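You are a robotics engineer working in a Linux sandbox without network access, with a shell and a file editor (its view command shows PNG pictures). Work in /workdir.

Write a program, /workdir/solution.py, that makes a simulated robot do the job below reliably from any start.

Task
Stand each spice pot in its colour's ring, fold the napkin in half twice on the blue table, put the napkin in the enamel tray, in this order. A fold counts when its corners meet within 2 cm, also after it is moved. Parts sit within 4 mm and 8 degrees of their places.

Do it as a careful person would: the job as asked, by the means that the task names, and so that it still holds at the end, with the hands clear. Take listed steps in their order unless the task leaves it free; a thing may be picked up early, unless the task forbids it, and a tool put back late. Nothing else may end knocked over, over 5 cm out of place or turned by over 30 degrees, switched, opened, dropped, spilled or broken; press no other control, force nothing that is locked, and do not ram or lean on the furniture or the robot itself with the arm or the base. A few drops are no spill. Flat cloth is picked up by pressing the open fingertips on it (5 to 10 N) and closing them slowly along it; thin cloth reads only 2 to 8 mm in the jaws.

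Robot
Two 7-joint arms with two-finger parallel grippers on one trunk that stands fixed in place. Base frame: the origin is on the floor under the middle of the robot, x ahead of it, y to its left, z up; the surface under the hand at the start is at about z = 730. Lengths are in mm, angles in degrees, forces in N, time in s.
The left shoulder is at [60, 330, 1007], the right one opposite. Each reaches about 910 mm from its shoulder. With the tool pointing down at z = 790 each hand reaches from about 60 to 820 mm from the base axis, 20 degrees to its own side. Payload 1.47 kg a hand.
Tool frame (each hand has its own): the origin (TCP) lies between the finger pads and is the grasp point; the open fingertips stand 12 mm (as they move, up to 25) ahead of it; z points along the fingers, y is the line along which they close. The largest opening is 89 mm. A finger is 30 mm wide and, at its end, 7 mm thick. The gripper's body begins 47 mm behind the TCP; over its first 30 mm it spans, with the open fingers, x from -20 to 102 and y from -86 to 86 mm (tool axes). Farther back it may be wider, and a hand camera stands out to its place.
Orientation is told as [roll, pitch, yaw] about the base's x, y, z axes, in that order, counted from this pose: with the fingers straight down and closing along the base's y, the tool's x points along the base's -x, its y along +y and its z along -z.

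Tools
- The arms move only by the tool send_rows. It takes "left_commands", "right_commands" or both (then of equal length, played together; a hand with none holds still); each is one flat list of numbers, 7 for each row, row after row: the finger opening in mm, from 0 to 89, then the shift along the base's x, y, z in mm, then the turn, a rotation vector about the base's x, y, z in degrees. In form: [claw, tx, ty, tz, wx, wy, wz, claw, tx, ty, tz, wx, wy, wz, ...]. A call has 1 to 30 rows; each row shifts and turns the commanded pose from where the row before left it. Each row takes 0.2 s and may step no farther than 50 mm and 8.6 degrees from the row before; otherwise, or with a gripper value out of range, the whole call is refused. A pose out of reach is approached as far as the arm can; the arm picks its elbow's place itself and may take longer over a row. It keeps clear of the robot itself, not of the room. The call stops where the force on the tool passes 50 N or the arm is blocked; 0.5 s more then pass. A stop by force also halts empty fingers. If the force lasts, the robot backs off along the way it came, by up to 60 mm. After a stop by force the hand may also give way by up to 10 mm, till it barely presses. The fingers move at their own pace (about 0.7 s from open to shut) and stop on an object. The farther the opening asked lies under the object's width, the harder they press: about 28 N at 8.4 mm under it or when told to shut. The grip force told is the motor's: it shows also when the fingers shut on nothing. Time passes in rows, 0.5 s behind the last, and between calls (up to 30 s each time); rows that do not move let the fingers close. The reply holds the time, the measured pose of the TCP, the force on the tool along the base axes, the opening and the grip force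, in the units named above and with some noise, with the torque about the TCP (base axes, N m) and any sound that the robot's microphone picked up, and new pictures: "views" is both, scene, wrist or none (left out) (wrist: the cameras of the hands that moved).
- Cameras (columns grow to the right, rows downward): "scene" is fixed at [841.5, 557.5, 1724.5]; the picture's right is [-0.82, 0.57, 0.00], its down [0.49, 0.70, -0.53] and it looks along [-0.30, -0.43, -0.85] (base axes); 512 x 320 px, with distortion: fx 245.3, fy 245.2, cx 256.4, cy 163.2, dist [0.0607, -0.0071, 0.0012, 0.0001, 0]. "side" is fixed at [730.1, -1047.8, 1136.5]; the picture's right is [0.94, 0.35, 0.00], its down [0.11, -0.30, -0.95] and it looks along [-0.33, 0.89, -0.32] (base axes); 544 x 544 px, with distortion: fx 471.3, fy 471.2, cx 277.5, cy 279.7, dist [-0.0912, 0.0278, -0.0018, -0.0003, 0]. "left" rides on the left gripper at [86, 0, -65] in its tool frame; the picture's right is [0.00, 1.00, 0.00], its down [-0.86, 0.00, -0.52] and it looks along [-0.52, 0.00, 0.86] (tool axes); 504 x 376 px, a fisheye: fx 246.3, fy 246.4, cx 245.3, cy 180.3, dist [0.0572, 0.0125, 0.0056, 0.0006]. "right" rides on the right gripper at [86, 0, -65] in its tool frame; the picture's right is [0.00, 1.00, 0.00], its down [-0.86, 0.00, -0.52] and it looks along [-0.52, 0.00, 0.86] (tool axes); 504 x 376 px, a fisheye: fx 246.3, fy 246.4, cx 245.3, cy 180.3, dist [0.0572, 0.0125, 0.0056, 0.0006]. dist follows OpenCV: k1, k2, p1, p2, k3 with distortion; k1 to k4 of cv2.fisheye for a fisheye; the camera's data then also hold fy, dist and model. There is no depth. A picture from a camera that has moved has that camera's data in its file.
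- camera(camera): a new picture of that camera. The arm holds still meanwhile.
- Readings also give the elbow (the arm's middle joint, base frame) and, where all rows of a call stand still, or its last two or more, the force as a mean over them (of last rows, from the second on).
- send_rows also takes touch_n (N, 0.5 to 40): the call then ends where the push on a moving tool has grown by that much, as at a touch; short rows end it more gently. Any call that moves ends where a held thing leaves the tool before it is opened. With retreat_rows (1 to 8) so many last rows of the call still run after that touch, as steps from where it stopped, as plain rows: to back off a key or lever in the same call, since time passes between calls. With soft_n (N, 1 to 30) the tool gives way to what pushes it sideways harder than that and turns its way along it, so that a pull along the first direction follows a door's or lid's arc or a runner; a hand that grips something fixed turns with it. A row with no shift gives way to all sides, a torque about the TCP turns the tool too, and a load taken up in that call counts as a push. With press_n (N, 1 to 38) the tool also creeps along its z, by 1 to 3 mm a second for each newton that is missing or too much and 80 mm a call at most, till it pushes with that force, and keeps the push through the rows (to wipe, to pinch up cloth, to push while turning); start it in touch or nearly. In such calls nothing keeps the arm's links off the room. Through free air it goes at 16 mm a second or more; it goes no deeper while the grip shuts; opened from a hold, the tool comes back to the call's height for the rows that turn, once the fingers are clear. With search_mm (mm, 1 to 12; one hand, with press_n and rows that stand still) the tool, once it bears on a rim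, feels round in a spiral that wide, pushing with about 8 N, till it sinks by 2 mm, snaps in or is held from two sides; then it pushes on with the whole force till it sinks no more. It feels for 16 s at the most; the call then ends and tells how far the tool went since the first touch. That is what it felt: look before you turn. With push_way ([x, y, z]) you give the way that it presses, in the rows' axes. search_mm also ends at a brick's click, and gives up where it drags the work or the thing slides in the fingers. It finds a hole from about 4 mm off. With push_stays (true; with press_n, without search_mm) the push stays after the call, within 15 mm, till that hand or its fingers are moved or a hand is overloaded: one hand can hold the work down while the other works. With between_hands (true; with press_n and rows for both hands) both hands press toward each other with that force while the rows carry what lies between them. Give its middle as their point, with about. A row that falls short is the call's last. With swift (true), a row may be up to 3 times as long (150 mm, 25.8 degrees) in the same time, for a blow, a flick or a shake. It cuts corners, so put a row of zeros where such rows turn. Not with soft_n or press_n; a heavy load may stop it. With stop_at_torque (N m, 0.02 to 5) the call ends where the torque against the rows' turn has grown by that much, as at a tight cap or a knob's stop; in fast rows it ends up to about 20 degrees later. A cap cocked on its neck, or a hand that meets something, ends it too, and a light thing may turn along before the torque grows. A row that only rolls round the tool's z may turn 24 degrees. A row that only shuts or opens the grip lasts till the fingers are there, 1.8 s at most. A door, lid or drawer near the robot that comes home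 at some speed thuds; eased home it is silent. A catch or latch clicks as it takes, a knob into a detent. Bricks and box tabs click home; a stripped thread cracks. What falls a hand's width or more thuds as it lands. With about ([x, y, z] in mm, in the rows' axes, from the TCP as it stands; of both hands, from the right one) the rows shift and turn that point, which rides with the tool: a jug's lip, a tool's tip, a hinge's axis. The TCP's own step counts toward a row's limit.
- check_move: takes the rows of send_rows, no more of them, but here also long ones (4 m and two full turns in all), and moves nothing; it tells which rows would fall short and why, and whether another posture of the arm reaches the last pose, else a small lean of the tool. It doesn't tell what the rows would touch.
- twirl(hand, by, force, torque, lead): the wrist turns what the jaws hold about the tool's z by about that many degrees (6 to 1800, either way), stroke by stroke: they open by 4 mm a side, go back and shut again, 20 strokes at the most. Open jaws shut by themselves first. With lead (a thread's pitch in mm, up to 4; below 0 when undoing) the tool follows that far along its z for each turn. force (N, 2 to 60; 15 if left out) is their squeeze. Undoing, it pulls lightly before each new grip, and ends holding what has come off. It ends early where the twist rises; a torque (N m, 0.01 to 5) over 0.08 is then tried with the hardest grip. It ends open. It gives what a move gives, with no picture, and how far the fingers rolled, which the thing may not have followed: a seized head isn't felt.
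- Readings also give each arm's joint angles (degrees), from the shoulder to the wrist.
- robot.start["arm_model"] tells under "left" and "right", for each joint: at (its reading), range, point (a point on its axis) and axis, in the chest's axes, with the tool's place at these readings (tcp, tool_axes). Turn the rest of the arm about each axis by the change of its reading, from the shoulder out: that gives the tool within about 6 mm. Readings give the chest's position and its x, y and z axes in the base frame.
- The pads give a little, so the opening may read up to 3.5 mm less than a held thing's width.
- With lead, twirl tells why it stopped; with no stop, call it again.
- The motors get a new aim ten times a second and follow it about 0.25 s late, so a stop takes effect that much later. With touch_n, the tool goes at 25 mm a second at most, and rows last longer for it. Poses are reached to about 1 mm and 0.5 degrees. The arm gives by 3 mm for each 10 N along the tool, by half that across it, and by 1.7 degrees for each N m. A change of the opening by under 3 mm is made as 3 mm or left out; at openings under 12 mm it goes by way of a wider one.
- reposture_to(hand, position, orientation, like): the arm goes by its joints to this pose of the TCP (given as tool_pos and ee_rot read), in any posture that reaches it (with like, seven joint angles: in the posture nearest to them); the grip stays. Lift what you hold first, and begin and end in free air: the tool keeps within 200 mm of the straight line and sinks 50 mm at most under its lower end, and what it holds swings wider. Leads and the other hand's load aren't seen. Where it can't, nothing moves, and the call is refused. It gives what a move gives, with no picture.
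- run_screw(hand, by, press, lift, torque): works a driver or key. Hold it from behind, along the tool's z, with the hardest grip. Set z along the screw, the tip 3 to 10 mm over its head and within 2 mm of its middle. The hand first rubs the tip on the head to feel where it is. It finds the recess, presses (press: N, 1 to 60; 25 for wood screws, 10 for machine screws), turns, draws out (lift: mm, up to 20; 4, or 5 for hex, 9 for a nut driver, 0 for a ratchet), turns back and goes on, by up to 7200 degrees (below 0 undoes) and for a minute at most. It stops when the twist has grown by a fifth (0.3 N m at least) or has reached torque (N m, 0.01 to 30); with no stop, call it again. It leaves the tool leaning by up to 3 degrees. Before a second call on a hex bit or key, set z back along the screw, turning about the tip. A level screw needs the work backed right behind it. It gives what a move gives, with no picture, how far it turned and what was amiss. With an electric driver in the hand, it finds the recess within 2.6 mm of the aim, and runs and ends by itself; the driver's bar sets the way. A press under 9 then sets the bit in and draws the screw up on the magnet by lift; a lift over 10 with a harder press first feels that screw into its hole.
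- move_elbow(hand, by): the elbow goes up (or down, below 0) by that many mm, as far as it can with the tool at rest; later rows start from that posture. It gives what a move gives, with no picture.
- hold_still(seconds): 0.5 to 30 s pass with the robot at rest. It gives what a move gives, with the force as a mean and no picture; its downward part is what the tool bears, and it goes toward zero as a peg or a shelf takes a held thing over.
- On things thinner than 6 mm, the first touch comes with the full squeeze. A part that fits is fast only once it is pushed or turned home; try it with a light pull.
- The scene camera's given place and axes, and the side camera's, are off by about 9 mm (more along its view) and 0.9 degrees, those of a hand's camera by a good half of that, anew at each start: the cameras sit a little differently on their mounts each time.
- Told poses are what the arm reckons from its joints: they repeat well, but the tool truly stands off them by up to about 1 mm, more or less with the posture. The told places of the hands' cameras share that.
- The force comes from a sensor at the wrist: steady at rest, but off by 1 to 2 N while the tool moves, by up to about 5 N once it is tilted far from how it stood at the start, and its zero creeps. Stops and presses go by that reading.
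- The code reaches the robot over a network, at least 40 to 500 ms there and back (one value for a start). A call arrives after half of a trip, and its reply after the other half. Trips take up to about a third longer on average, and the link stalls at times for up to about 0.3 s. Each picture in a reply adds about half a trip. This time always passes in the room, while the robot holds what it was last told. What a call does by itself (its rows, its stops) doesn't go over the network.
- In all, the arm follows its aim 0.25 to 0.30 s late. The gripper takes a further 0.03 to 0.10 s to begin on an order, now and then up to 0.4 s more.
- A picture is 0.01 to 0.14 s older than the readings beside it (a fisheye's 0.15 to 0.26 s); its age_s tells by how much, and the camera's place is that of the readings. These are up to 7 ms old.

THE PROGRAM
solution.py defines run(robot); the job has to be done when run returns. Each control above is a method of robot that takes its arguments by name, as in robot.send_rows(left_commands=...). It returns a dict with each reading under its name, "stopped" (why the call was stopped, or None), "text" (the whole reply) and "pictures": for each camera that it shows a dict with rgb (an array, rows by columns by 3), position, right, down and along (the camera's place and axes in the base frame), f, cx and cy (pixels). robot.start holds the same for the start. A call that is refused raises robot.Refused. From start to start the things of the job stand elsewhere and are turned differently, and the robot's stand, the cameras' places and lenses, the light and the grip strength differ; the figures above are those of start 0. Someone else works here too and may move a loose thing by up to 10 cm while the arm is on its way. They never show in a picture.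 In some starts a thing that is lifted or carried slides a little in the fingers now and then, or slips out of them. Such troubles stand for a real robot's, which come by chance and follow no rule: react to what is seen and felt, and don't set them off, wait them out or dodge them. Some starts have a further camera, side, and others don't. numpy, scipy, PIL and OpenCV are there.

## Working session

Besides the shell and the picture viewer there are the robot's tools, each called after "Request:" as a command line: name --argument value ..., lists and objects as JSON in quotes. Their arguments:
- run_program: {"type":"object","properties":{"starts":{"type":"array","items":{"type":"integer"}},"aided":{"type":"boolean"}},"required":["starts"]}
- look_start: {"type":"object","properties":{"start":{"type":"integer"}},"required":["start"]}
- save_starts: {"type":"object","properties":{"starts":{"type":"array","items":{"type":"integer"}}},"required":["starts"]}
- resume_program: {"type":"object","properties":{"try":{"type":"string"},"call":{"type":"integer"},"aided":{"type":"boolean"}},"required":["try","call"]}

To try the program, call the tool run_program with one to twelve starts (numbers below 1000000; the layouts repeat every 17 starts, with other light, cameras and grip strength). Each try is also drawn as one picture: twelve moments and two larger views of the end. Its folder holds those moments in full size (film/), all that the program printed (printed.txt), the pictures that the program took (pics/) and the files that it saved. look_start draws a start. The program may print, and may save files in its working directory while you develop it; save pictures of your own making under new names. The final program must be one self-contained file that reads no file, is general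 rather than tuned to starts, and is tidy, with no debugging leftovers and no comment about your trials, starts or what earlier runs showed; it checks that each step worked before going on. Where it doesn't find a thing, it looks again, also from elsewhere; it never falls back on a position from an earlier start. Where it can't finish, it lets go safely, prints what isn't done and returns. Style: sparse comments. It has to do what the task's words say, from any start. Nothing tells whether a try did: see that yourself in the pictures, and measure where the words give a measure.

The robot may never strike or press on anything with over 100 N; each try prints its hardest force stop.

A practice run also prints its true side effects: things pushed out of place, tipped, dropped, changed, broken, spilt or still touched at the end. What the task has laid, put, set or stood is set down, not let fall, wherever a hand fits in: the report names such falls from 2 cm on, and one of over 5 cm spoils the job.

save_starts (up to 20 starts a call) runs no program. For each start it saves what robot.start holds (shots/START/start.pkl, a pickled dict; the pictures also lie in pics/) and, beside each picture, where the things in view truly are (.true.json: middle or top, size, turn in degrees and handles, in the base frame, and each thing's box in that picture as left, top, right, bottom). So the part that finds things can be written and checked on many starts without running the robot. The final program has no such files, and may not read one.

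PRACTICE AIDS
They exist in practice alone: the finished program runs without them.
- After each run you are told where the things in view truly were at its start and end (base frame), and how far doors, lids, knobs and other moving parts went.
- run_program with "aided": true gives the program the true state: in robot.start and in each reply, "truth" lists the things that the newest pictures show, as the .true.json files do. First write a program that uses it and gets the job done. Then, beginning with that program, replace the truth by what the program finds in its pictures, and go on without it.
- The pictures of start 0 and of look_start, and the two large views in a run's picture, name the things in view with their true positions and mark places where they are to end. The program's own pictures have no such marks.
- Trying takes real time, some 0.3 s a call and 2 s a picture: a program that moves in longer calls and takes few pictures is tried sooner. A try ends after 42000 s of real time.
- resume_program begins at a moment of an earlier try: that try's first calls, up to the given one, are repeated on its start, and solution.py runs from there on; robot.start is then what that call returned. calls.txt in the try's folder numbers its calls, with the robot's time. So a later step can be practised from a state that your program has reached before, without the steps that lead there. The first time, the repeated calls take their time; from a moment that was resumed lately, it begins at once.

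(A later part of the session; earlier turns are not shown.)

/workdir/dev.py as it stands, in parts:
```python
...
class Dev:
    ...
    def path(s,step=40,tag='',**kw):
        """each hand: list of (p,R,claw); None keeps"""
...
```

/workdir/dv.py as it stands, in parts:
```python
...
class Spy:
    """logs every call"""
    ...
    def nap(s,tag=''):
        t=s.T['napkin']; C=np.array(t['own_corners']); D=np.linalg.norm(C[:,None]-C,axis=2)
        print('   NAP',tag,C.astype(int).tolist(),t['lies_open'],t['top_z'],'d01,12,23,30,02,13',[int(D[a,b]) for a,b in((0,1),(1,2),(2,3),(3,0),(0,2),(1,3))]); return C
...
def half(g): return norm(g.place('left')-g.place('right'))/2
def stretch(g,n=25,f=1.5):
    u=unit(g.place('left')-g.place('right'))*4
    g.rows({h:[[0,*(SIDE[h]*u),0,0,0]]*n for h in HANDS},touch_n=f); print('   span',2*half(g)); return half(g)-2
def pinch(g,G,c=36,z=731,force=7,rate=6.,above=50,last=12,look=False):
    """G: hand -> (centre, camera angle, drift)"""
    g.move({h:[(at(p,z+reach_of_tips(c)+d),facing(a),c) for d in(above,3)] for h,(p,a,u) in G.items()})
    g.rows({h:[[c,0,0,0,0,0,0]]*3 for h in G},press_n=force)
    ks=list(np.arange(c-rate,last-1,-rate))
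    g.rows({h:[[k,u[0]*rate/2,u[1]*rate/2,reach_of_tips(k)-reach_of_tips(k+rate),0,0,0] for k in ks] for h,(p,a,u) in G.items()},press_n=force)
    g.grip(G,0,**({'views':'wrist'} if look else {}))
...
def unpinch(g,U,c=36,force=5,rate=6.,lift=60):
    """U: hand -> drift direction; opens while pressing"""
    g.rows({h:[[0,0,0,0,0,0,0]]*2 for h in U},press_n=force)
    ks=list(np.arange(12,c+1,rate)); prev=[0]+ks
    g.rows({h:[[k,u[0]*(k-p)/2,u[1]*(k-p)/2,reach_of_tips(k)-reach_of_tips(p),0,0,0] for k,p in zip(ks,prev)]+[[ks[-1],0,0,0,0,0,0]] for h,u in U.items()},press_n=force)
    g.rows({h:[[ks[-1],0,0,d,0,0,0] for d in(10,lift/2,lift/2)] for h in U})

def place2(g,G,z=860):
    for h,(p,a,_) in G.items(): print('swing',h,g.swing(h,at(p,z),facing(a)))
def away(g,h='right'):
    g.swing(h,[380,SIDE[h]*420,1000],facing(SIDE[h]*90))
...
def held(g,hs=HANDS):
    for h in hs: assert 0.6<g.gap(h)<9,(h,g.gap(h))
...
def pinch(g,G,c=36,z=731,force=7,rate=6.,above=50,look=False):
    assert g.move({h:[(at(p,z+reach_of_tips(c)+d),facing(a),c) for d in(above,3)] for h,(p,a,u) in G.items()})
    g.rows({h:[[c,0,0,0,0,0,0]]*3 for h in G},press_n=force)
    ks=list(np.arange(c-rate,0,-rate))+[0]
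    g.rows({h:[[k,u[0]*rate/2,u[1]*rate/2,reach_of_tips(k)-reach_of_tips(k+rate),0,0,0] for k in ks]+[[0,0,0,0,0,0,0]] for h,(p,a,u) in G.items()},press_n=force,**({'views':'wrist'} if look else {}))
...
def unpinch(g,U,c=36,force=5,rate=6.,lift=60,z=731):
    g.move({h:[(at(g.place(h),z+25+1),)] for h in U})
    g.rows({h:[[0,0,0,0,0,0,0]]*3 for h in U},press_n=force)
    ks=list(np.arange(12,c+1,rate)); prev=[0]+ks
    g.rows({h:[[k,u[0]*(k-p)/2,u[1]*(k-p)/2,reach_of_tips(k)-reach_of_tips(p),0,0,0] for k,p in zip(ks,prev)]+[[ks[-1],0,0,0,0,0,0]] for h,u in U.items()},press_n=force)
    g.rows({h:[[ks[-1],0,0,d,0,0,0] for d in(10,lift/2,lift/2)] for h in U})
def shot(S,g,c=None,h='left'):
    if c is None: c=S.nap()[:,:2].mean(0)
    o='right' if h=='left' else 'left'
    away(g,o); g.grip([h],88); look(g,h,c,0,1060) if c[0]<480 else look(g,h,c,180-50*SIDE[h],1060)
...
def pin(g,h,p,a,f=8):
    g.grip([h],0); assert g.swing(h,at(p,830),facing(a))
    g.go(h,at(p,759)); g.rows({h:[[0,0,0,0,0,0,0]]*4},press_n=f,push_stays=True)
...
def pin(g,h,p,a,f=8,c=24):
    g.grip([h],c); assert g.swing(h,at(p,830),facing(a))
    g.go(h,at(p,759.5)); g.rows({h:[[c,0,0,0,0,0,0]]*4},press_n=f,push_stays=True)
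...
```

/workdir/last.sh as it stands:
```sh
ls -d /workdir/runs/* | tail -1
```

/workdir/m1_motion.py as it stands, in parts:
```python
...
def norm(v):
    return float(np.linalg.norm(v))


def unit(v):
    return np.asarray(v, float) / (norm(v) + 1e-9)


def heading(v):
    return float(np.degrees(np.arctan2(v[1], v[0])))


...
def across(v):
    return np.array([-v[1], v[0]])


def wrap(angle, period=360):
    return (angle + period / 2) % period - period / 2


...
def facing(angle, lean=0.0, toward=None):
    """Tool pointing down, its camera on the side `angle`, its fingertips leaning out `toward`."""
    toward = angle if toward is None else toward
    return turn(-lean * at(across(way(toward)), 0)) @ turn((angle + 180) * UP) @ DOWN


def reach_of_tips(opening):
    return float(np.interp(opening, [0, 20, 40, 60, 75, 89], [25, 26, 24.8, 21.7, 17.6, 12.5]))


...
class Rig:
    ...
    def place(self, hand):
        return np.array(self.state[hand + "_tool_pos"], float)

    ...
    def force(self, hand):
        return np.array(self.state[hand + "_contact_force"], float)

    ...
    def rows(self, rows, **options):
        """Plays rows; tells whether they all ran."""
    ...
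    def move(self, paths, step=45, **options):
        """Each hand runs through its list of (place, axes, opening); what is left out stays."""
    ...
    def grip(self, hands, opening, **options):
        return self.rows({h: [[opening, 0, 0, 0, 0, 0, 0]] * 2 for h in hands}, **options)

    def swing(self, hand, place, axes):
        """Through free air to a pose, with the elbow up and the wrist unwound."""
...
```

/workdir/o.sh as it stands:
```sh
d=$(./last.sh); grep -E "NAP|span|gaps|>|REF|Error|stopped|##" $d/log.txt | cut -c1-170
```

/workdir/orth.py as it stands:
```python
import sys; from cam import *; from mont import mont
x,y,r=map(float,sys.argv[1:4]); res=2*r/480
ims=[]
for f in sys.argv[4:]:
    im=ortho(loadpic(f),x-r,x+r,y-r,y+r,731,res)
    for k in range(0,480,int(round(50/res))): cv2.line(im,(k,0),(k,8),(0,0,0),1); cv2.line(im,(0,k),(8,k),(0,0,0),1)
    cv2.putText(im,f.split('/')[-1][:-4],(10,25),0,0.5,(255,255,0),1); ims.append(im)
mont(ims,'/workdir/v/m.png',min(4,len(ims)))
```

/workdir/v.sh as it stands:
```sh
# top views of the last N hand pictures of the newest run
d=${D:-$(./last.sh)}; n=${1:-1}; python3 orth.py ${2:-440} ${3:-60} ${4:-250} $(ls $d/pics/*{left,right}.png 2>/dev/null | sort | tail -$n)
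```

Request:
resume_program --try "039_start5" --call 27 --aided true

```text
start 5: the program ran to its end; ended at 120 s after 39 calls; force stops 0; side effects: none; picture: runs/041_start5/film.png
truly, at the start (base frame, mm): spice stand middle [548.0, -306.0, 743.0], turned -89.0 degrees; salt pot middle [447.0, -472.0, 758.0], turned 93.0 degrees; pepper pot middle [526.0, -462.0, 758.0], turned -37.0 degrees; chilli pot middle [431.0, -278.0, 758.0], turned -115.0 degrees; turmeric pot middle [618.0, -467.0, 758.0], turned 65.0 degrees; coriander pot middle [743.0, -465.0, 758.0], turned -32.0 degrees; cumin pot middle [463.0, -546.0, 758.0], turned -77.0 degrees; ginger pot middle [567.0, -519.0, 758.0], turned -179.0 degrees; cloves pot middle [350.0, -302.0, 758.0], turned 116.0 degrees; napkin middle [679.0, 411.0, 749.0], its own corners [[565.0, 458.0, 735.0], [634.0, 261.0, 735.0], [787.0, 335.0, 735.0], [718.0, 545.0, 735.0]], 39% lying open; blue table top [640.0, 45.0, 730.0], turned -90.0 degrees; linen tray top [681.0, 411.0, 734.0], turned -64.0 degrees; folded teal t-shirt middle [778.0, -262.0, 761.0], turned -89.0 degrees; folded teal t-shirt middle [789.0, -269.0, 740.0], turned -91.0 degrees
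truly, at the end (base frame, mm): spice stand middle [548.0, -306.0, 743.0], turned -89.0 degrees; salt pot middle [447.0, -472.0, 758.0], turned 93.0 degrees; pepper pot middle [526.0, -462.0, 758.0], turned -37.0 degrees; chilli pot middle [431.0, -278.0, 758.0], turned -115.0 degrees; turmeric pot middle [618.0, -467.0, 758.0], turned 65.0 degrees; coriander pot middle [743.0, -465.0, 758.0], turned -32.0 degrees; cumin pot middle [463.0, -546.0, 758.0], turned -77.0 degrees; ginger pot middle [567.0, -519.0, 758.0], turned -179.0 degrees; cloves pot middle [350.0, -302.0, 758.0], turned 116.0 degrees; napkin middle [492.0, 49.0, 733.0], its own corners [[355.0, 227.0, 731.0], [327.0, -108.0, 731.0], [582.0, -104.0, 732.0], [671.0, 165.0, 731.0]], 80% lying open; blue table top [640.0, 45.0, 730.0], turned -90.0 degrees; linen tray top [344.0, 369.0, 734.0], turned -90.0 degrees; inner sleeve middle [470.0, -665.0, 767.0], turned 0.0 degrees; enamel tray middle [344.0, 369.0, 742.0], turned -90.0 degrees; outer sleeve middle [580.0, -695.0, 764.0], turned 0.0 degrees; flame spreader middle [455.0, -760.0, 743.0], turned 0.0 degrees
```

```bash
cd /workdir && ./o.sh; bash v.sh 1
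```

```text
   NAP  [[268, 204, 731], [365, -103, 756], [553, -83, 731], [590, 232, 731]] 0.8 759.0 d01,12,23,30,02,13 [322, 190, 317, 323, 404, 404]
   ## F [0.9 1.7 2.7] [396.1 -50.4 756.7]
   ## F [1.3 2.1 3.2] [372.1 -89.9 757.7]
   ## F [0.1 0.2 0.7] [ 347.7 -130.6  756.7]
   ## F [0.7 1.4 2.7] [ 336.6 -150.3  756.7]
   NAP  [[272, 190, 731], [303, -125, 731], [544, -94, 739], [592, 221, 731]] 0.81 751.0 d01,12,23,30,02,13 [316, 243, 318, 321, 393, 450]
   ## F [-1.2  1.7  2.8] [512.7 -44.  756.7]
   ## F [-0.4  1.6  2.4] [545.8 -76.4 756.9]
   ## F [-1.3  1.8  1.1] [ 578.5 -109.4  757.2]
   ## F [-0.6  0.7  1.9] [ 601.5 -131.8  757. ]
   NAP  [[275, 191, 731], [342, -132, 731], [584, -98, 733], [596, 209, 731]] 0.83 751.0 d01,12,23,30,02,13 [329, 244, 307, 321, 423, 425]
   ## F [-1.8 -0.3  2.8] [556.2 170.4 756.9]
   ## F [-2.9 -0.9  2.7] [601.4 169.8 757.1]
   ## F [-1.5  0.3  2. ] [640.  170.8 757.7]
   NAP  [[355, 227, 731], [327, -108, 731], [582, -104, 732], [671, 164, 731]] 0.79 755.0 d01,12,23,30,02,13 [336, 255, 282, 322, 401, 438]
   NAP  [[355, 227, 731], [327, -108, 731], [582, -104, 732], [671, 165, 731]] 0.8 755.0 d01,12,23,30,02,13 [336, 255, 283, 322, 401, 439]
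```

View /workdir/v/m.png

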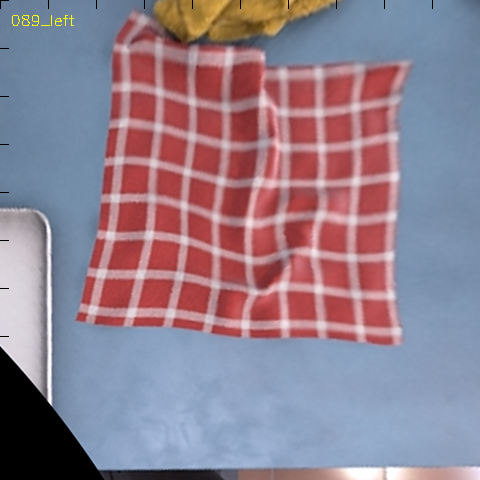

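```bash
cd /workdir && tail -1 runs/041_start5/calls.txt | cut -c1-100; cat >> dv.py <<'E'
def corner_grips(L,R,inn,side=12,deep=30):
    """L,R: corners; inn: per-hand unit vectors along the side edges into the cloth"""
    G={}
    for h,p,q,n in(('left',L,R,inn[0]),('right',R,L,inn[1])):
        e=across(n)*np.sign(across(n)@(q-p)); G[h]=(p+e*side+n*deep,heading(-e),-n)
    return G
def level(g,path,w,phi=90,claw=None,**kw):
    return g.move({h:[(np.array(p,float)+SIDE[h]*w*at(way(phi),0),facing(phi+90-90*SIDE[h]),claw) for p in path] for h in HANDS},**kw)
def stroke(g,h,p,q,a,f=2,step=10,first=False,c=24):
    p,q=np.array(p,float),np.array(q,float); n=int(norm(q-p)/step)+1
    if first: g.grip([h],c); assert g.swing(h,at(p,830),facing(a))
    assert g.move({h:[(at(p,790),facing(a),c),(at(p,758.5),)]})
    g.rows({h:[[c,0,0,0,0,0,0]]*2+[[c,*((q-p)/n),0,0,0,0]]*n},press_n=f); assert norm(g.force(h))<15
    g.go(h,g.place(h)+[0,0,35])
def smooth(S,g,h,m,targets,r0=135):
    o='right' if h=='left' else 'left'; d=unit(np.mean([unit(t-m) for t in targets],0))
    away(g,h); pin(g,o,m,SIDE[o]*90)
    for k,t in enumerate(targets):
        d=unit(t-m); stroke(g,h,m+d*r0,t+d*35,SIDE[h]*90+np.clip(wrap(heading(d)-SIDE[h]*90),-45,45),first=k==0); S.nap()
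    g.go(o,g.place(o)+[0,0,60])
E
cat > solution.py <<'E'
import sys; sys.path.insert(0,'/workdir')
from dv import *
def run(robot):
    S=Spy(robot); g=Rig(S); C=S.nap()[:,:2]; xn=210; yc=50
    G=corner_grips(C[0],C[1],[unit(C[3]-C[0]),unit(C[2]-C[1])])
    place2(g,G); pinch(g,G,c=40,lean=2); held(g,G)
    m=(g.place('left')+g.place('right'))[:2]/2; w=half(g)-5
    assert level(g,[at(m,800),(xn+130,yc,950),(xn+10,yc,1080)],w); w=stretch(g,8); S.nap()
    assert level(g,[(xn-5,yc,1060),(xn+65,yc,1030),(xn+335,yc,790),(xn+355,yc,768)],w); S.nap()
    g.grip(HANDS,50); g.move({h:[(g.place(h)+[20,0,60],)] for h in HANDS}); C=S.nap()[:,:2]
    shot(S,g)
    e=unit(C[3]-C[2]); n=-across(e); m=(C[2]+C[3])/2+n*170
    smooth(S,g,'right',m,[m+n*170-e*170]); smooth(S,g,'left',m,[m+n*170+e*170])
    shot(S,g)
E
```

```text
66 120.4 s camera
```

Request:
resume_program --try "041_start5" --call 66 --aided true

```text
start 5: the program crashed; ended at 141 s after 5 calls; force stops 0; side effects: napkin is still touched; picture: runs/042_start5/film.png
truly, at the start (base frame, mm): spice stand middle [548.0, -306.0, 743.0], turned -89.0 degrees; salt pot middle [447.0, -472.0, 758.0], turned 93.0 degrees; pepper pot middle [526.0, -462.0, 758.0], turned -37.0 degrees; chilli pot middle [431.0, -278.0, 758.0], turned -115.0 degrees; turmeric pot middle [618.0, -467.0, 758.0], turned 65.0 degrees; coriander pot middle [743.0, -465.0, 758.0], turned -32.0 degrees; cumin pot middle [463.0, -546.0, 758.0], turned -77.0 degrees; ginger pot middle [567.0, -519.0, 758.0], turned -179.0 degrees; cloves pot middle [350.0, -302.0, 758.0], turned 116.0 degrees; napkin middle [679.0, 411.0, 749.0], its own corners [[565.0, 458.0, 735.0], [634.0, 261.0, 735.0], [787.0, 335.0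, 735.0], [718.0, 545.0, 735.0]], 39% lying open; blue table top [640.0, 45.0, 730.0], turned -90.0 degrees; linen tray top [681.0, 411.0, 734.0], turned -64.0 degrees; folded teal t-shirt middle [778.0, -262.0, 761.0], turned -89.0 degrees; folded teal t-shirt middle [789.0, -269.0, 740.0], turned -91.0 degrees
truly, at the end (base frame, mm): spice stand middle [548.0, -306.0, 743.0], turned -89.0 degrees; salt pot middle [447.0, -472.0, 758.0], turned 93.0 degrees; pepper pot middle [526.0, -462.0, 758.0], turned -37.0 degrees; chilli pot middle [431.0, -278.0, 758.0], turned -115.0 degrees; turmeric pot middle [618.0, -467.0, 758.0], turned 65.0 degrees; coriander pot middle [743.0, -465.0, 758.0], turned -32.0 degrees; cumin pot middle [463.0, -546.0, 758.0], turned -77.0 degrees; ginger pot middle [567.0, -519.0, 758.0], turned -179.0 degrees; cloves pot middle [350.0, -302.0, 758.0], turned 116.0 degrees; napkin middle [495.0, 48.0, 733.0], its own corners [[376.0, 222.0, 730.0], [350.0, -107.0, 730.0], [582.0, -104.0, 732.0], [671.0, 165.0, 731.0]], 76% lying open; blue table top [640.0, 45.0, 730.0], turned -90.0 degrees; linen tray top [344.0, 369.0, 734.0], turned -90.0 degrees; enamel tray middle [344.0, 369.0, 742.0], turned -90.0 degrees; yellow t-shirt middle [730.0, 53.0, 763.0], its own corners (two of the hem, then the upper outer ends) [[677.0, -26.0, 732.0], [662.0, 144.0, 733.0], [725.0, 120.0, 731.0], [733.0, 31.0, 731.0]], the middle of its top edge [747.0, 117.0, 732.0], 18% lying open
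Traceback (most recent call last):
  File "solution.py", line 6, in run
    place2(g,G); pinch(g,G,c=40,lean=2); held(g,G)
                                         ~~~~^^^^^
  File "/workdir/dv.py", line 79, in held
    for h in hs: assert 0.6<g.gap(h)<9,(h,g.gap(h))
                        ^^^^^^^^^^^^^^
AssertionError: ('left', 0.0)
```

```bash
cd /workdir && ./o.sh; bash v.sh 2
```

```text
   NAP  [[355, 227, 731], [327, -108, 731], [582, -104, 732], [671, 165, 731]] 0.8 755.0 d01,12,23,30,02,13 [336, 255, 283, 322, 401, 439]
   gaps [0.0, 0.0]
```

View /workdir/v/m.png

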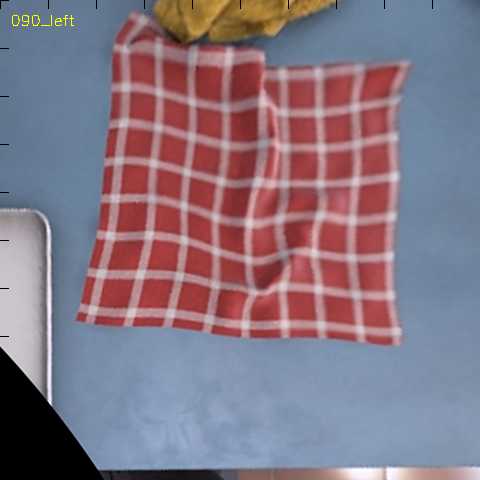

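```bash
cd /workdir && cut -c1-200 runs/042_start5/log.txt | tail -5; cat > solution.py <<'E'
import sys; sys.path.insert(0,'/workdir')
from dv import *
def run(robot):
    S=Spy(robot); g=Rig(S); C=S.nap()[:,:2]; c=40
    G=corner_grips(C[0],C[1],[unit(C[3]-C[0]),unit(C[2]-C[1])]); place2(g,G)
    for f,lean in((7,-2),(7,-1),(7,-.5),(7,0),(7,.5),(7,1),(7,2),(12,-1),(12,0),(12,1)):
        P={}
        for h,(p,a,o) in G.items():
            R=facing(a,lean,heading(-o)); P[h]=(at(p,731+c/2*abs(np.sin(np.radians(lean))))-R[:,2]*reach_of_tips(c),R)
        g.move({h:[(p+UP*4,R,c)] for h,(p,R) in P.items()}); g.grip(G,c)
        t0={h:np.array(g.state[h+'_wrist_torque']) for h in G}
        g.rows({h:[[c,0,0,0,0,0,0]]*5 for h in G},press_n=f)
        print('##',f,lean,*[f"{h} F{g.force(h)} T{np.round(np.array(g.state[h+'_wrist_torque'])-t0[h],3).tolist()} z{g.place(h)[2]} rot{g.state[h+'_ee_rot'][:2]}" for h in G])
E
```

```text
swing right True
3 send  2s t127  |l [381 211 759] y-101 F[ 0  0 -1] gap39.6 g0 |r [355 -95 759] y91 F[0 0 0] gap39.6 g0
4 send press_n=7 4s t128  |l [382 210 757] y-101 F[-1  2  9] gap40.0 g1 |r [356 -95 756] y91 F[-1 -1 10] gap40.5 g2
5 send press_n=7 34s t141  |l [382 210 756] y-101 F[0 0 3] gap0.0 g22 |r [356 -95 756] y91 F[-1  0  7] gap0.0 g22
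   gaps [0.0, 0.0]
```

Request:
resume_program --try "041_start5" --call 66 --aided true

```text
start 5: the program ran to its end; ended at 161 s after 32 calls; force stops 0; side effects: napkin is still touched; picture: runs/043_start5/film.png
truly, at the start (base frame, mm): spice stand middle [548.0, -306.0, 743.0], turned -89.0 degrees; salt pot middle [447.0, -472.0, 758.0], turned 93.0 degrees; pepper pot middle [526.0, -462.0, 758.0], turned -37.0 degrees; chilli pot middle [431.0, -278.0, 758.0], turned -115.0 degrees; turmeric pot middle [618.0, -467.0, 758.0], turned 65.0 degrees; coriander pot middle [743.0, -465.0, 758.0], turned -32.0 degrees; cumin pot middle [463.0, -546.0, 758.0], turned -77.0 degrees; ginger pot middle [567.0, -519.0, 758.0], turned -179.0 degrees; cloves pot middle [350.0, -302.0, 758.0], turned 116.0 degrees; napkin middle [679.0, 411.0, 749.0], its own corners [[565.0, 458.0, 735.0], [634.0, 261.0, 735.0], [787.0, 335.0, 735.0], [718.0, 545.0, 735.0]], 39% lying open; blue table top [640.0, 45.0, 730.0], turned -90.0 degrees; linen tray top [681.0, 411.0, 734.0], turned -64.0 degrees; folded teal t-shirt middle [778.0, -262.0, 761.0], turned -89.0 degrees; folded teal t-shirt middle [789.0, -269.0, 740.0], turned -91.0 degrees
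truly, at the end (base frame, mm): spice stand middle [548.0, -306.0, 743.0], turned -89.0 degrees; salt pot middle [447.0, -472.0, 758.0], turned 93.0 degrees; pepper pot middle [526.0, -462.0, 758.0], turned -37.0 degrees; chilli pot middle [431.0, -278.0, 758.0], turned -115.0 degrees; turmeric pot middle [618.0, -467.0, 758.0], turned 65.0 degrees; coriander pot middle [743.0, -465.0, 758.0], turned -32.0 degrees; cumin pot middle [463.0, -546.0, 758.0], turned -77.0 degrees; ginger pot middle [567.0, -519.0, 758.0], turned -179.0 degrees; cloves pot middle [350.0, -302.0, 758.0], turned 116.0 degrees; napkin middle [492.0, 49.0, 732.0], its own corners [[351.0, 227.0, 730.0], [325.0, -109.0, 730.0], [582.0, -104.0, 733.0], [671.0, 165.0, 731.0]], 80% lying open; blue table top [640.0, 45.0, 730.0], turned -90.0 degrees; linen tray top [344.0, 369.0, 734.0], turned -90.0 degrees; enamel tray middle [344.0, 369.0, 742.0], turned -90.0 degrees; yellow t-shirt middle [730.0, 53.0, 763.0], its own corners (two of the hem, then the upper outer ends) [[677.0, -26.0, 732.0], [662.0, 144.0, 733.0], [725.0, 120.0, 731.0], [733.0, 31.0, 731.0]], the middle of its top edge [747.0, 117.0, 732.0], 18% lying open
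```

```bash
cd /workdir && grep '##' $(./last.sh)/log.txt
```

```text
## 7 -2 left F[0.7 0.4 7. ] T[-0.01, -0.11, 0.01] z755.5 rot[-1.3, -0.1] right F[ 0.6 -0.9  6.4] T[-0.05, -0.16, -0.01] z755.9 rot[1.4, -0.3]
## 7 -1 left F[0.3 0.6 7.4] T[-0.07, -0.07, 0.0] z755.5 rot[-1.2, 0.1] right F[ 0.6 -1.8  7.4] T[0.0, -0.15, -0.03] z755.6 rot[0.8, 0.2]
## 7 -0.5 left F[-0.3  1.8  7.2] T[-0.04, -0.03, 0.01] z755.8 rot[-0.6, 0.1] right F[ 0.5 -1.   6.9] T[0.04, -0.12, -0.03] z755.5 rot[0.8, 0.2]
## 7 0 left F[-1.1  0.9  7.6] T[0.07, 0.01, 0.01] z755.6 rot[-0.4, 0.0] right F[-0.8 -1.   7. ] T[0.03, 0.04, -0.01] z755.4 rot[0.3, -0.2]
## 7 0.5 left F[-1.6  0.   6.5] T[0.01, 0.16, -0.01] z756.1 rot[0.4, 0.0] right F[-0.2 -0.9  7. ] T[0.0, 0.15, 0.02] z755.6 rot[-0.3, 0.1]
## 7 1 left F[-0.7  1.5  6.8] T[0.03, 0.19, -0.04] z756.1 rot[1.0, 0.1] right F[-0.2 -0.5  5.4] T[0.0, 0.12, 0.0] z756.0 rot[-0.9, 0.0]
## 7 2 left F[-1.6 -0.1  7.2] T[0.06, 0.19, 0.01] z756.6 rot[1.9, -0.1] right F[-0.6 -1.1  7. ] T[-0.04, 0.18, 0.02] z756.4 rot[-2.2, 0.0]
## 12 -1 left F[-1.8  1.3 10.8] T[-0.05, 0.1, 0.01] z755.4 rot[-0.4, 0.0] right F[-0.2 -2.2 10.7] T[-0.01, 0.02, -0.01] z755.2 rot[0.8, -0.1]
## 12 0 left F[-1.3  1.2 11.2] T[0.0, 0.12, -0.02] z755.7 rot[-0.1, -0.1] right F[-1.8 -2.2 11.5] T[0.01, 0.12, 0.02] z755.5 rot[0.2, 0.1]
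## 12 1 left F[-1.5  2.4 11.7] T[0.06, 0.24, -0.04] z755.9 rot[0.5, 0.0] right F[-1.7 -1.5 12.1] T[0.04, 0.27, 0.05] z755.6 rot[-0.7, 0.0]
```

```bash
cd /workdir && cp runs/042_start5/solution.py . && sed -i 's/c=40,lean=2/c=40,lean=0,force=10/' solution.py
```

```text
(no output)
```

Request:
resume_program --try "041_start5" --call 66 --aided true

```text
start 5: the program ran to its end; ended at 198 s after 40 calls; force stops 0; side effects: none; picture: runs/044_start5/film.png
truly, at the start (base frame, mm): spice stand middle [548.0, -306.0, 743.0], turned -89.0 degrees; salt pot middle [447.0, -472.0, 758.0], turned 93.0 degrees; pepper pot middle [526.0, -462.0, 758.0], turned -37.0 degrees; chilli pot middle [431.0, -278.0, 758.0], turned -115.0 degrees; turmeric pot middle [618.0, -467.0, 758.0], turned 65.0 degrees; coriander pot middle [743.0, -465.0, 758.0], turned -32.0 degrees; cumin pot middle [463.0, -546.0, 758.0], turned -77.0 degrees; ginger pot middle [567.0, -519.0, 758.0], turned -179.0 degrees; cloves pot middle [350.0, -302.0, 758.0], turned 116.0 degrees; napkin middle [679.0, 411.0, 749.0], its own corners [[565.0, 458.0, 735.0], [634.0, 261.0, 735.0], [787.0, 335.0, 735.0], [718.0, 545.0, 735.0]], 39% lying open; blue table top [640.0, 45.0, 730.0], turned -90.0 degrees; linen tray top [681.0, 411.0, 734.0], turned -64.0 degrees; folded teal t-shirt middle [778.0, -262.0, 761.0], turned -89.0 degrees; folded teal t-shirt middle [789.0, -269.0, 740.0], turned -91.0 degrees
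truly, at the end (base frame, mm): spice stand middle [548.0, -306.0, 743.0], turned -89.0 degrees; salt pot middle [447.0, -472.0, 758.0], turned 93.0 degrees; pepper pot middle [526.0, -462.0, 758.0], turned -37.0 degrees; chilli pot middle [431.0, -278.0, 758.0], turned -115.0 degrees; turmeric pot middle [618.0, -467.0, 758.0], turned 65.0 degrees; coriander pot middle [743.0, -465.0, 758.0], turned -32.0 degrees; cumin pot middle [463.0, -546.0, 758.0], turned -77.0 degrees; ginger pot middle [567.0, -519.0, 758.0], turned -179.0 degrees; cloves pot middle [350.0, -302.0, 758.0], turned 116.0 degrees; napkin middle [465.0, 37.0, 734.0], its own corners [[656.0, 158.0, 731.0], [556.0, -105.0, 732.0], [306.0, -121.0, 734.0], [339.0, 213.0, 731.0]], 82% lying open; blue table top [640.0, 45.0, 730.0], turned -90.0 degrees; linen tray top [344.0, 369.0, 734.0], turned -90.0 degrees; yellow t-shirt middle [730.0, 53.0, 763.0], its own corners (two of the hem, then the upper outer ends) [[677.0, -26.0, 732.0], [661.0, 144.0, 733.0], [725.0, 120.0, 731.0], [733.0, 31.0, 731.0]], the middle of its top edge [747.0, 117.0, 732.0], 18% lying open; inner sleeve middle [470.0, -665.0, 767.0], turned 0.0 degrees; outer sleeve middle [580.0, -695.0, 764.0], turned 0.0 degrees; flame spreader middle [455.0, -760.0, 743.0], turned 0.0 degrees
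```

```bash
cd /workdir && ./o.sh; bash v.sh 2
```

```text
   NAP  [[355, 227, 731], [327, -108, 731], [582, -104, 732], [671, 165, 731]] 0.8 755.0 d01,12,23,30,02,13 [336, 255, 283, 322, 401, 439]
   gaps [3.3, 4.0]
7 send touch_n=1.5 5s t141 stopped in row 4 (right hand): the force on the tool changed |l [ 218  204 1075] y-90 F[ 0 -1 -1] gap2.0 g28 |r [ 218 -105 1075] y90 F[0 1 0] g
   span 309.30003233106845
   NAP  [[210, 215, 1035], [206, -113, 1038], [221, -121, 772], [230, 203, 764]] 0.11 1064.0 d01,12,23,30,02,13 [328, 266, 324, 272, 426, 418]
   NAP  [[549, 213, 735], [552, -112, 731], [294, -128, 742], [286, 206, 731]] 0.86 756.0 d01,12,23,30,02,13 [325, 258, 334, 263, 425, 414]
   NAP  [[555, 214, 732], [535, -115, 732], [294, -128, 742], [286, 206, 731]] 0.87 747.0 d01,12,23,30,02,13 [329, 241, 334, 269, 430, 406]
   NAP  [[555, 214, 732], [535, -115, 732], [294, -128, 742], [286, 206, 731]] 0.87 747.0 d01,12,23,30,02,13 [329, 241, 334, 269, 430, 406]
   NAP  [[593, 149, 739], [542, -110, 732], [317, -138, 736], [325, 199, 732]] 0.75 773.0 d01,12,23,30,02,13 [264, 226, 337, 272, 398, 377]
   NAP  [[656, 158, 731], [556, -105, 732], [306, -121, 734], [339, 213, 731]] 0.82 763.0 d01,12,23,30,02,13 [281, 250, 335, 321, 447, 384]
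   NAP  [[656, 158, 731], [556, -105, 732], [306, -121, 734], [339, 213, 731]] 0.82 763.0 d01,12,23,30,02,13 [281, 250, 335, 321, 447, 384]
```

View /workdir/v/m.png

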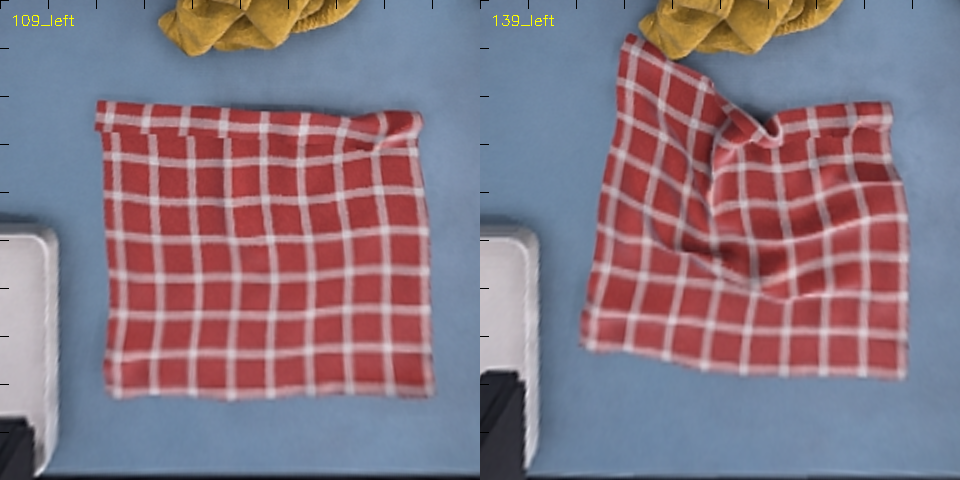

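```bash
cd /workdir && grep -n camera runs/044_start5/calls.txt | tail -3; cat >> dv.py <<'E'
def hands_to(g,P,zs,**kw):
    return g.move({h:[(at(P[h]+np.array(d),z),) for d,z in zs] for h in P},**kw)
def lay_fold(S,g,x0,yc,w,low,deep=50,side=12,c=40):
    """held edge faces -x; low: indices of the trailing corners (left,right)"""
    L=340-deep; z0=756
    assert level(g,[(x0-25,yc,z0+L+10),(x0+10,yc,z0+L-20),(x0+185,yc,z0+L-185)],w,step=30); C=S.nap()[:,:2]
    a,b=C[low[0]],C[low[1]]; e=unit(a-b); n=-across(e); m=(a+b)/2; w=min(w,norm(a-b)/2-side+3)
    P={h:m+SIDE[h]*w*e+n*deep for h in HANDS}; print('   ## w',w,'phi',heading(e))
    assert g.move({h:[(at(P[h]+n*d,z0+z),facing(heading(SIDE[h]*e))) for d,z in((70,90),(25,50),(0,15))] for h in P},step=25); S.nap()
    unpinch(g,{h:-n for h in HANDS},c=c,force=8,z=732); return S.nap()
E
cat > solution.py <<'E'
import sys; sys.path.insert(0,'/workdir')
from dv import *
def run(robot):
    S=Spy(robot); g=Rig(S); C=S.nap()[:,:2]; xn=210; yc=50
    G=corner_grips(C[3],C[2],[unit(C[0]-C[3]),unit(C[1]-C[2])])
    place2(g,G); pinch(g,G,c=40,lean=0,force=10); held(g,G); S.nap()
    m=(g.place('left')+g.place('right'))[:2]/2; w=half(g)-5
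    assert level(g,[at(m,800),(xn+130,yc,950),(xn+100,yc,1090)],w); w=stretch(g,8); S.nap()
    lay_fold(S,g,xn+110,yc,w,(0,1))
    shot(S,g)
E
```

```text
66:66 120.4 s camera
80:80 152.7 s camera
106:106 198.4 s camera
```

Request:
resume_program --try "044_start5" --call 80 --aided true

```text
start 5: the program ran to its end; ended at 194 s after 17 calls; force stops 0; side effects: none; picture: runs/045_start5/film.png
truly, at the start (base frame, mm): spice stand middle [548.0, -306.0, 743.0], turned -89.0 degrees; salt pot middle [447.0, -472.0, 758.0], turned 93.0 degrees; pepper pot middle [526.0, -462.0, 758.0], turned -37.0 degrees; chilli pot middle [431.0, -278.0, 758.0], turned -115.0 degrees; turmeric pot middle [618.0, -467.0, 758.0], turned 65.0 degrees; coriander pot middle [743.0, -465.0, 758.0], turned -32.0 degrees; cumin pot middle [463.0, -546.0, 758.0], turned -77.0 degrees; ginger pot middle [567.0, -519.0, 758.0], turned -179.0 degrees; cloves pot middle [350.0, -302.0, 758.0], turned 116.0 degrees; napkin middle [679.0, 411.0, 749.0], its own corners [[565.0, 458.0, 735.0], [634.0, 261.0, 735.0], [787.0, 335.0, 735.0], [718.0, 545.0, 735.0]], 39% lying open; blue table top [640.0, 45.0, 730.0], turned -90.0 degrees; linen tray top [681.0, 411.0, 734.0], turned -64.0 degrees; folded teal t-shirt middle [778.0, -262.0, 761.0], turned -89.0 degrees; folded teal t-shirt middle [789.0, -269.0, 740.0], turned -91.0 degrees
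truly, at the end (base frame, mm): spice stand middle [548.0, -306.0, 743.0], turned -89.0 degrees; salt pot middle [447.0, -472.0, 758.0], turned 93.0 degrees; pepper pot middle [526.0, -462.0, 758.0], turned -37.0 degrees; chilli pot middle [431.0, -278.0, 758.0], turned -115.0 degrees; turmeric pot middle [618.0, -467.0, 758.0], turned 65.0 degrees; coriander pot middle [743.0, -465.0, 758.0], turned -32.0 degrees; cumin pot middle [463.0, -546.0, 758.0], turned -77.0 degrees; ginger pot middle [567.0, -519.0, 758.0], turned -179.0 degrees; cloves pot middle [350.0, -302.0, 758.0], turned 116.0 degrees; napkin middle [378.0, 65.0, 734.0], its own corners [[270.0, 223.0, 733.0], [311.0, -89.0, 731.0], [316.0, -89.0, 737.0], [297.0, 218.0, 732.0]], 52% lying open; blue table top [640.0, 45.0, 730.0], turned -90.0 degrees; linen tray top [344.0, 369.0, 734.0], turned -90.0 degrees; inner sleeve middle [470.0, -665.0, 767.0], turned 0.0 degrees; yellow t-shirt middle [730.0, 53.0, 763.0], its own corners (two of the hem, then the upper outer ends) [[677.0, -26.0, 732.0], [662.0, 144.0, 733.0], [725.0, 120.0, 731.0], [733.0, 31.0, 731.0]], the middle of its top edge [747.0, 117.0, 732.0], 18% lying open; outer sleeve middle [580.0, -695.0, 764.0], turned 0.0 degrees; flame spreader middle [455.0, -760.0, 743.0], turned 0.0 degrees
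```

```bash
cd /workdir && ./o.sh; bash v.sh 1
```

```text
   NAP  [[555, 214, 732], [535, -115, 732], [294, -128, 742], [286, 206, 731]] 0.87 747.0 d01,12,23,30,02,13 [329, 241, 334, 269, 430, 406]
   gaps [2.0, 3.3]
   NAP  [[538, 217, 732], [518, -115, 732], [310, -125, 730], [303, 207, 730]] 0.8 750.0 d01,12,23,30,02,13 [332, 208, 332, 235, 411, 387]
7 send touch_n=1.5 5s t177 stopped in row 4 (left hand): the force on the tool changed  |l [ 309  208 1085] y-90 F[ 0 -1  0] gap2.0 g28 |r [ 310 -110 1086] y90 F[0 1 0] g
   span 317.8018407750339
   NAP  [[313, 220, 775], [320, -107, 770], [301, -120, 1047], [298, 217, 1046]] 0.08 1077.0 d01,12,23,30,02,13 [327, 277, 337, 271, 435, 426]
   NAP  [[298, 223, 731], [317, -88, 731], [492, -117, 826], [494, 217, 822]] 0.64 853.0 d01,12,23,30,02,13 [311, 201, 334, 216, 402, 364]
   ## w 146.78992265226913 phi 93.49604004185734
   NAP  [[284, 227, 731], [319, -86, 731], [352, -87, 737], [336, 225, 732]] 0.5 766.0 d01,12,23,30,02,13 [314, 33, 312, 52, 321, 311]
   NAP  [[270, 223, 733], [311, -89, 731], [316, -89, 737], [297, 218, 732]] 0.52 761.0 d01,12,23,30,02,13 [314, 7, 307, 27, 315, 307]
   NAP  [[270, 223, 733], [311, -89, 731], [316, -89, 737], [297, 218, 732]] 0.52 761.0 d01,12,23,30,02,13 [314, 7, 307, 27, 315, 307]
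```

View /workdir/v/m.png

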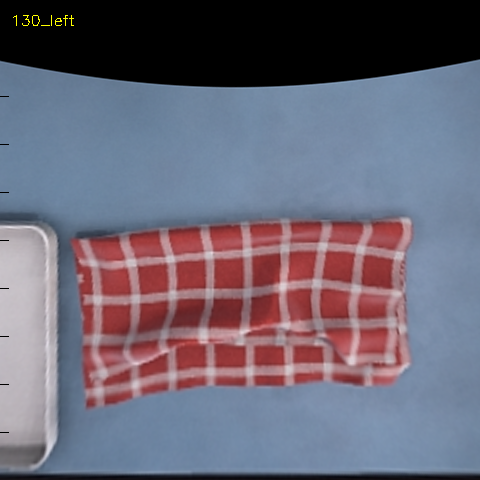

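```bash
cd /workdir && cat >> dv.py <<'E'
def line(g,path,w,claw=None,**kw):
    """path: (xy, z, phi, tilt) ; tilt>0: tips trail toward -n, n=way(phi-90)"""
    return g.move({h:[(at(np.array(p,float)+SIDE[h]*w*way(phi),z)-facing(phi+90-90*SIDE[h],t,phi+90)[:,2]*25,facing(phi+90-90*SIDE[h],t,phi+90),claw) for p,z,phi,t in path] for h in HANDS},**kw)
def crease(g,L,R,c,side=12,force=10):
    e=unit(L-R); G={'left':(L-e*side,heading(e),e*0),'right':(R+e*side,heading(-e),e*0)}
    place2(g,G); pinch(g,G,c=c,lean=0,force=force); return (L+R)/2,heading(e)
def offs(S,pairs):
    C=np.array(S.T['napkin']['own_corners']); print('   ## offs',[(C[a]-C[b]).round().tolist() for a,b in pairs])
E
cat > solution.py <<'E'
import sys; sys.path.insert(0,'/workdir')
from dv import *
def run(robot):
    S=Spy(robot); g=Rig(S); C=S.nap()[:,:2]; xn=210; yc=30
    m,phi=crease(g,C[3]+170*unit(C[0]-C[3]),C[2]+170*unit(C[1]-C[2]),44); held(g); S.nap()
    w=half(g)-3; assert line(g,[(m,915,phi,0)],w,step=25); w=stretch(g,8); S.nap(); offs(S,[(0,3),(1,2)])
    phi=135; n=way(phi-90); o=np.array([xn+200,yc]); 
    assert line(g,[(o-n*100,915,phi,0)],w); S.nap(); offs(S,[(0,3),(1,2)])
    assert line(g,[(o-n*100,890,phi,0),(o-n*65,868,phi,0),(o+n*55,760,phi,25),(o+n*75,741,phi,35)],w,step=20); S.nap(); offs(S,[(0,3),(1,2)])
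    g.grip(HANDS,14); g.move({h:[(g.place(h)+at(n*30,8),),(g.place(h)+at(n*40,70),)] for h in HANDS},step=15); S.nap(); offs(S,[(0,3),(1,2)])
    shot(S,g)
E
```

```text
(no output)
```

Request:
resume_program --try "044_start5" --call 80 --aided true

```text
start 5: the program crashed; ended at 178 s after 9 calls; force stops 0; side effects: napkin is still touched; picture: runs/046_start5/film.png
truly, at the start (base frame, mm): spice stand middle [548.0, -306.0, 743.0], turned -89.0 degrees; salt pot middle [447.0, -472.0, 758.0], turned 93.0 degrees; pepper pot middle [526.0, -462.0, 758.0], turned -37.0 degrees; chilli pot middle [431.0, -278.0, 758.0], turned -115.0 degrees; turmeric pot middle [618.0, -467.0, 758.0], turned 65.0 degrees; coriander pot middle [743.0, -465.0, 758.0], turned -32.0 degrees; cumin pot middle [463.0, -546.0, 758.0], turned -77.0 degrees; ginger pot middle [567.0, -519.0, 758.0], turned -179.0 degrees; cloves pot middle [350.0, -302.0, 758.0], turned 116.0 degrees; napkin middle [679.0, 411.0, 749.0], its own corners [[565.0, 458.0, 735.0], [634.0, 261.0, 735.0], [787.0, 335.0, 735.0], [718.0, 545.0, 735.0]], 39% lying open; blue table top [640.0, 45.0, 730.0], turned -90.0 degrees; linen tray top [681.0, 411.0, 734.0], turned -64.0 degrees; folded teal t-shirt middle [778.0, -262.0, 761.0], turned -89.0 degrees; folded teal t-shirt middle [789.0, -269.0, 740.0], turned -91.0 degrees
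truly, at the end (base frame, mm): spice stand middle [548.0, -306.0, 743.0], turned -89.0 degrees; salt pot middle [447.0, -472.0, 758.0], turned 93.0 degrees; pepper pot middle [526.0, -462.0, 758.0], turned -37.0 degrees; chilli pot middle [431.0, -278.0, 758.0], turned -115.0 degrees; turmeric pot middle [618.0, -467.0, 758.0], turned 65.0 degrees; coriander pot middle [743.0, -465.0, 758.0], turned -32.0 degrees; cumin pot middle [463.0, -546.0, 758.0], turned -77.0 degrees; ginger pot middle [567.0, -519.0, 758.0], turned -179.0 degrees; cloves pot middle [350.0, -302.0, 758.0], turned 116.0 degrees; napkin middle [415.0, 29.0, 734.0], its own corners [[239.0, 99.0, 731.0], [497.0, -105.0, 731.0], [475.0, -148.0, 734.0], [244.0, 94.0, 733.0]], 51% lying open; blue table top [640.0, 45.0, 730.0], turned -90.0 degrees; linen tray top [344.0, 369.0, 734.0], turned -90.0 degrees; enamel tray middle [344.0, 369.0, 742.0], turned -90.0 degrees; yellow t-shirt middle [730.0, 53.0, 763.0], its own corners (two of the hem, then the upper outer ends) [[677.0, -26.0, 732.0], [662.0, 144.0, 733.0], [725.0, 120.0, 731.0], [733.0, 31.0, 731.0]], the middle of its top edge [747.0, 117.0, 732.0], 18% lying open; folded teal t-shirt middle [778.0, -262.0, 761.0], turned -89.0 degrees; folded teal t-shirt middle [789.0, -269.0, 740.0], turned -91.0 degrees
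Traceback (most recent call last):
  File "solution.py", line 9, in run
    assert line(g,[(o-n*100,890,phi,0),(o-n*65,868,phi,0),(o+n*55,760,phi,25),(o+n*75,741,phi,35)],w,step=20); S.nap(); offs(S,[(0,3),(1,2)])
           ~~~~^^^^^^^^^^^^^^^^^^^^^^^^^^^^^^^^^^^^^^^^^^^^^^^^^^^^^^^^^^^^^^^^^^^^^^^^^^^^^^^^^^^^^^^^^^^^^^
AssertionError
```

```bash
cd /workdir && ./o.sh; bash v.sh 1 410 30 230
```

```text
   NAP  [[555, 214, 732], [535, -115, 732], [294, -128, 742], [286, 206, 731]] 0.87 747.0 d01,12,23,30,02,13 [329, 241, 334, 269, 430, 406]
   gaps [2.4, 4.4]
   NAP  [[539, 215, 733], [513, -112, 733], [317, -132, 739], [311, 205, 732]] 0.76 747.0 d01,12,23,30,02,13 [328, 197, 337, 228, 411, 375]
7 send touch_n=1.5 6s t172 stopped in row 4 (right hand): the force on the tool changed |l [454 201 935] y-89 F[0 0 0] gap2.4 g9 |r [ 461 -109  934] y91 F[0 1 0] gap2.4 g
   span 310.87492661840713
   NAP  [[463, 218, 762], [475, -110, 767], [441, -128, 764], [450, 206, 762]] 0.11 924.0 d01,12,23,30,02,13 [328, 38, 334, 17, 346, 317]
   ## offs [[13.0, 12.0, 0.0], [34.0, 18.0, 3.0]]
   NAP  [[226, 90, 768], [460, -141, 773], [445, -182, 772], [226, 71, 767]] 0.11 930.0 d01,12,23,30,02,13 [328, 43, 334, 19, 349, 315]
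   ## offs [[0.0, 19.0, 1.0], [15.0, 41.0, 1.0]]
     > right hand out of reach, approached as far as the arm can: row 16 (row 16: the arm is stretched; short by 17.0 mm and 5.0 degrees)
```

View /workdir/v/m.png

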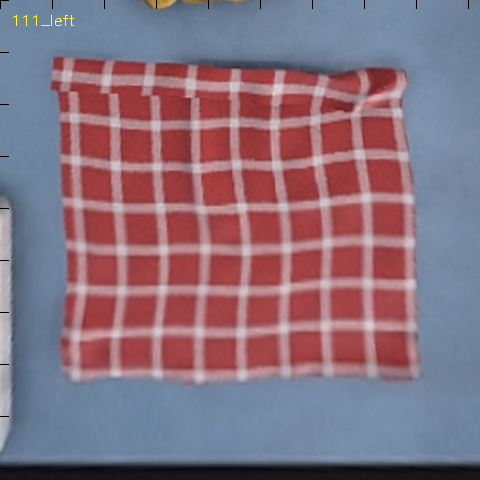

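```bash
cd /workdir && cat >> dv.py <<'E'
def cycle(S,g,L,R,inn,d,flip,xn,yc,c=40,deep=28,side=10):
    """d: +1 lays toward +x"""
    G=corner_grips(L,R,inn,side,deep); place2(g,G); pinch(g,G,c=c,lean=0,force=10); held(g)
    m=(g.place('left')+g.place('right'))[:2]/2; w=half(g)-5; Lh=340-deep-c/2
    x0=xn+215-d*175; t=-15*(d<0); P=lambda s:np.array([x0+d*s,yc])
    assert line(g,[(m,780,90,0),((m+P(0))/2,930,90,t),(P(-20),731+Lh+25,90,t)],w); w=stretch(g,10); S.nap('hang')
    assert line(g,[(P(-25),731+Lh+3,90,t),(P(30),731+Lh-25,90,t),(P(Lh-25),770,90,0),(P(Lh+22),760,90,0)],w,step=35); S.nap('laid')
    if flip:
        assert line(g,[(P(Lh+30),742,90,0)],w); g.grip(HANDS,50); g.move({h:[(g.place(h)+[20*d,0,60],)] for h in HANDS})
    else:
        assert line(g,[(P(Lh+15),734,90,0)],w,step=10); unpinch(g,{h:np.array([d,0]) for h in HANDS},c=c+2,force=8)
    return S.nap('free')[:,:2]
E
cat > solution.py <<'E'
import sys; sys.path.insert(0,'/workdir')
from dv import *
def run(robot):
    S=Spy(robot); g=Rig(S); C=S.nap()[:,:2]; xn=210; yc=45
    C=cycle(S,g,C[0],C[1]+[-20,10],[unit(C[3]-C[0]),way(0)],-1,False,xn,yc); shot(S,g)
    C=cycle(S,g,C[3],C[2],[unit(C[0]-C[3]),unit(C[1]-C[2])],1,False,xn,yc); shot(S,g)
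E
```

```text
(no output)
```

Request:
resume_program --try "039_start5" --call 27 --aided true

```text
start 5: the program ran to its end; ended at 129 s after 34 calls; force stops 0; side effects: none; picture: runs/047_start5/film.png
truly, at the start (base frame, mm): spice stand middle [548.0, -306.0, 743.0], turned -89.0 degrees; salt pot middle [447.0, -472.0, 758.0], turned 93.0 degrees; pepper pot middle [526.0, -462.0, 758.0], turned -37.0 degrees; chilli pot middle [431.0, -278.0, 758.0], turned -115.0 degrees; turmeric pot middle [618.0, -467.0, 758.0], turned 65.0 degrees; coriander pot middle [743.0, -465.0, 758.0], turned -32.0 degrees; cumin pot middle [463.0, -546.0, 758.0], turned -77.0 degrees; ginger pot middle [567.0, -519.0, 758.0], turned -179.0 degrees; cloves pot middle [350.0, -302.0, 758.0], turned 116.0 degrees; napkin middle [679.0, 411.0, 749.0], its own corners [[565.0, 458.0, 735.0], [634.0, 261.0, 735.0], [787.0, 335.0, 735.0], [718.0, 545.0, 735.0]], 39% lying open; blue table top [640.0, 45.0, 730.0], turned -90.0 degrees; linen tray top [681.0, 411.0, 734.0], turned -64.0 degrees; folded teal t-shirt middle [778.0, -262.0, 761.0], turned -89.0 degrees; folded teal t-shirt middle [789.0, -269.0, 740.0], turned -91.0 degrees
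truly, at the end (base frame, mm): spice stand middle [548.0, -306.0, 743.0], turned -89.0 degrees; salt pot middle [447.0, -472.0, 758.0], turned 93.0 degrees; pepper pot middle [526.0, -462.0, 758.0], turned -37.0 degrees; chilli pot middle [431.0, -278.0, 758.0], turned -115.0 degrees; turmeric pot middle [618.0, -467.0, 758.0], turned 65.0 degrees; coriander pot middle [743.0, -465.0, 758.0], turned -32.0 degrees; cumin pot middle [463.0, -546.0, 758.0], turned -77.0 degrees; ginger pot middle [567.0, -519.0, 758.0], turned -179.0 degrees; cloves pot middle [350.0, -302.0, 758.0], turned 116.0 degrees; napkin middle [457.0, 45.0, 733.0], its own corners [[281.0, 204.0, 734.0], [335.0, -114.0, 731.0], [605.0, -116.0, 731.0], [612.0, 210.0, 731.0]], 85% lying open; blue table top [640.0, 45.0, 730.0], turned -90.0 degrees; linen tray top [344.0, 369.0, 734.0], turned -90.0 degrees; yellow t-shirt middle [730.0, 53.0, 763.0], its own corners (two of the hem, then the upper outer ends) [[677.0, -26.0, 732.0], [657.0, 149.0, 735.0], [725.0, 120.0, 731.0], [733.0, 31.0, 731.0]], the middle of its top edge [747.0, 117.0, 732.0], 18% lying open; inner sleeve middle [470.0, -665.0, 767.0], turned 0.0 degrees; outer sleeve middle [580.0, -695.0, 764.0], turned 0.0 degrees; flame spreader middle [455.0, -760.0, 743.0], turned 0.0 degrees
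```

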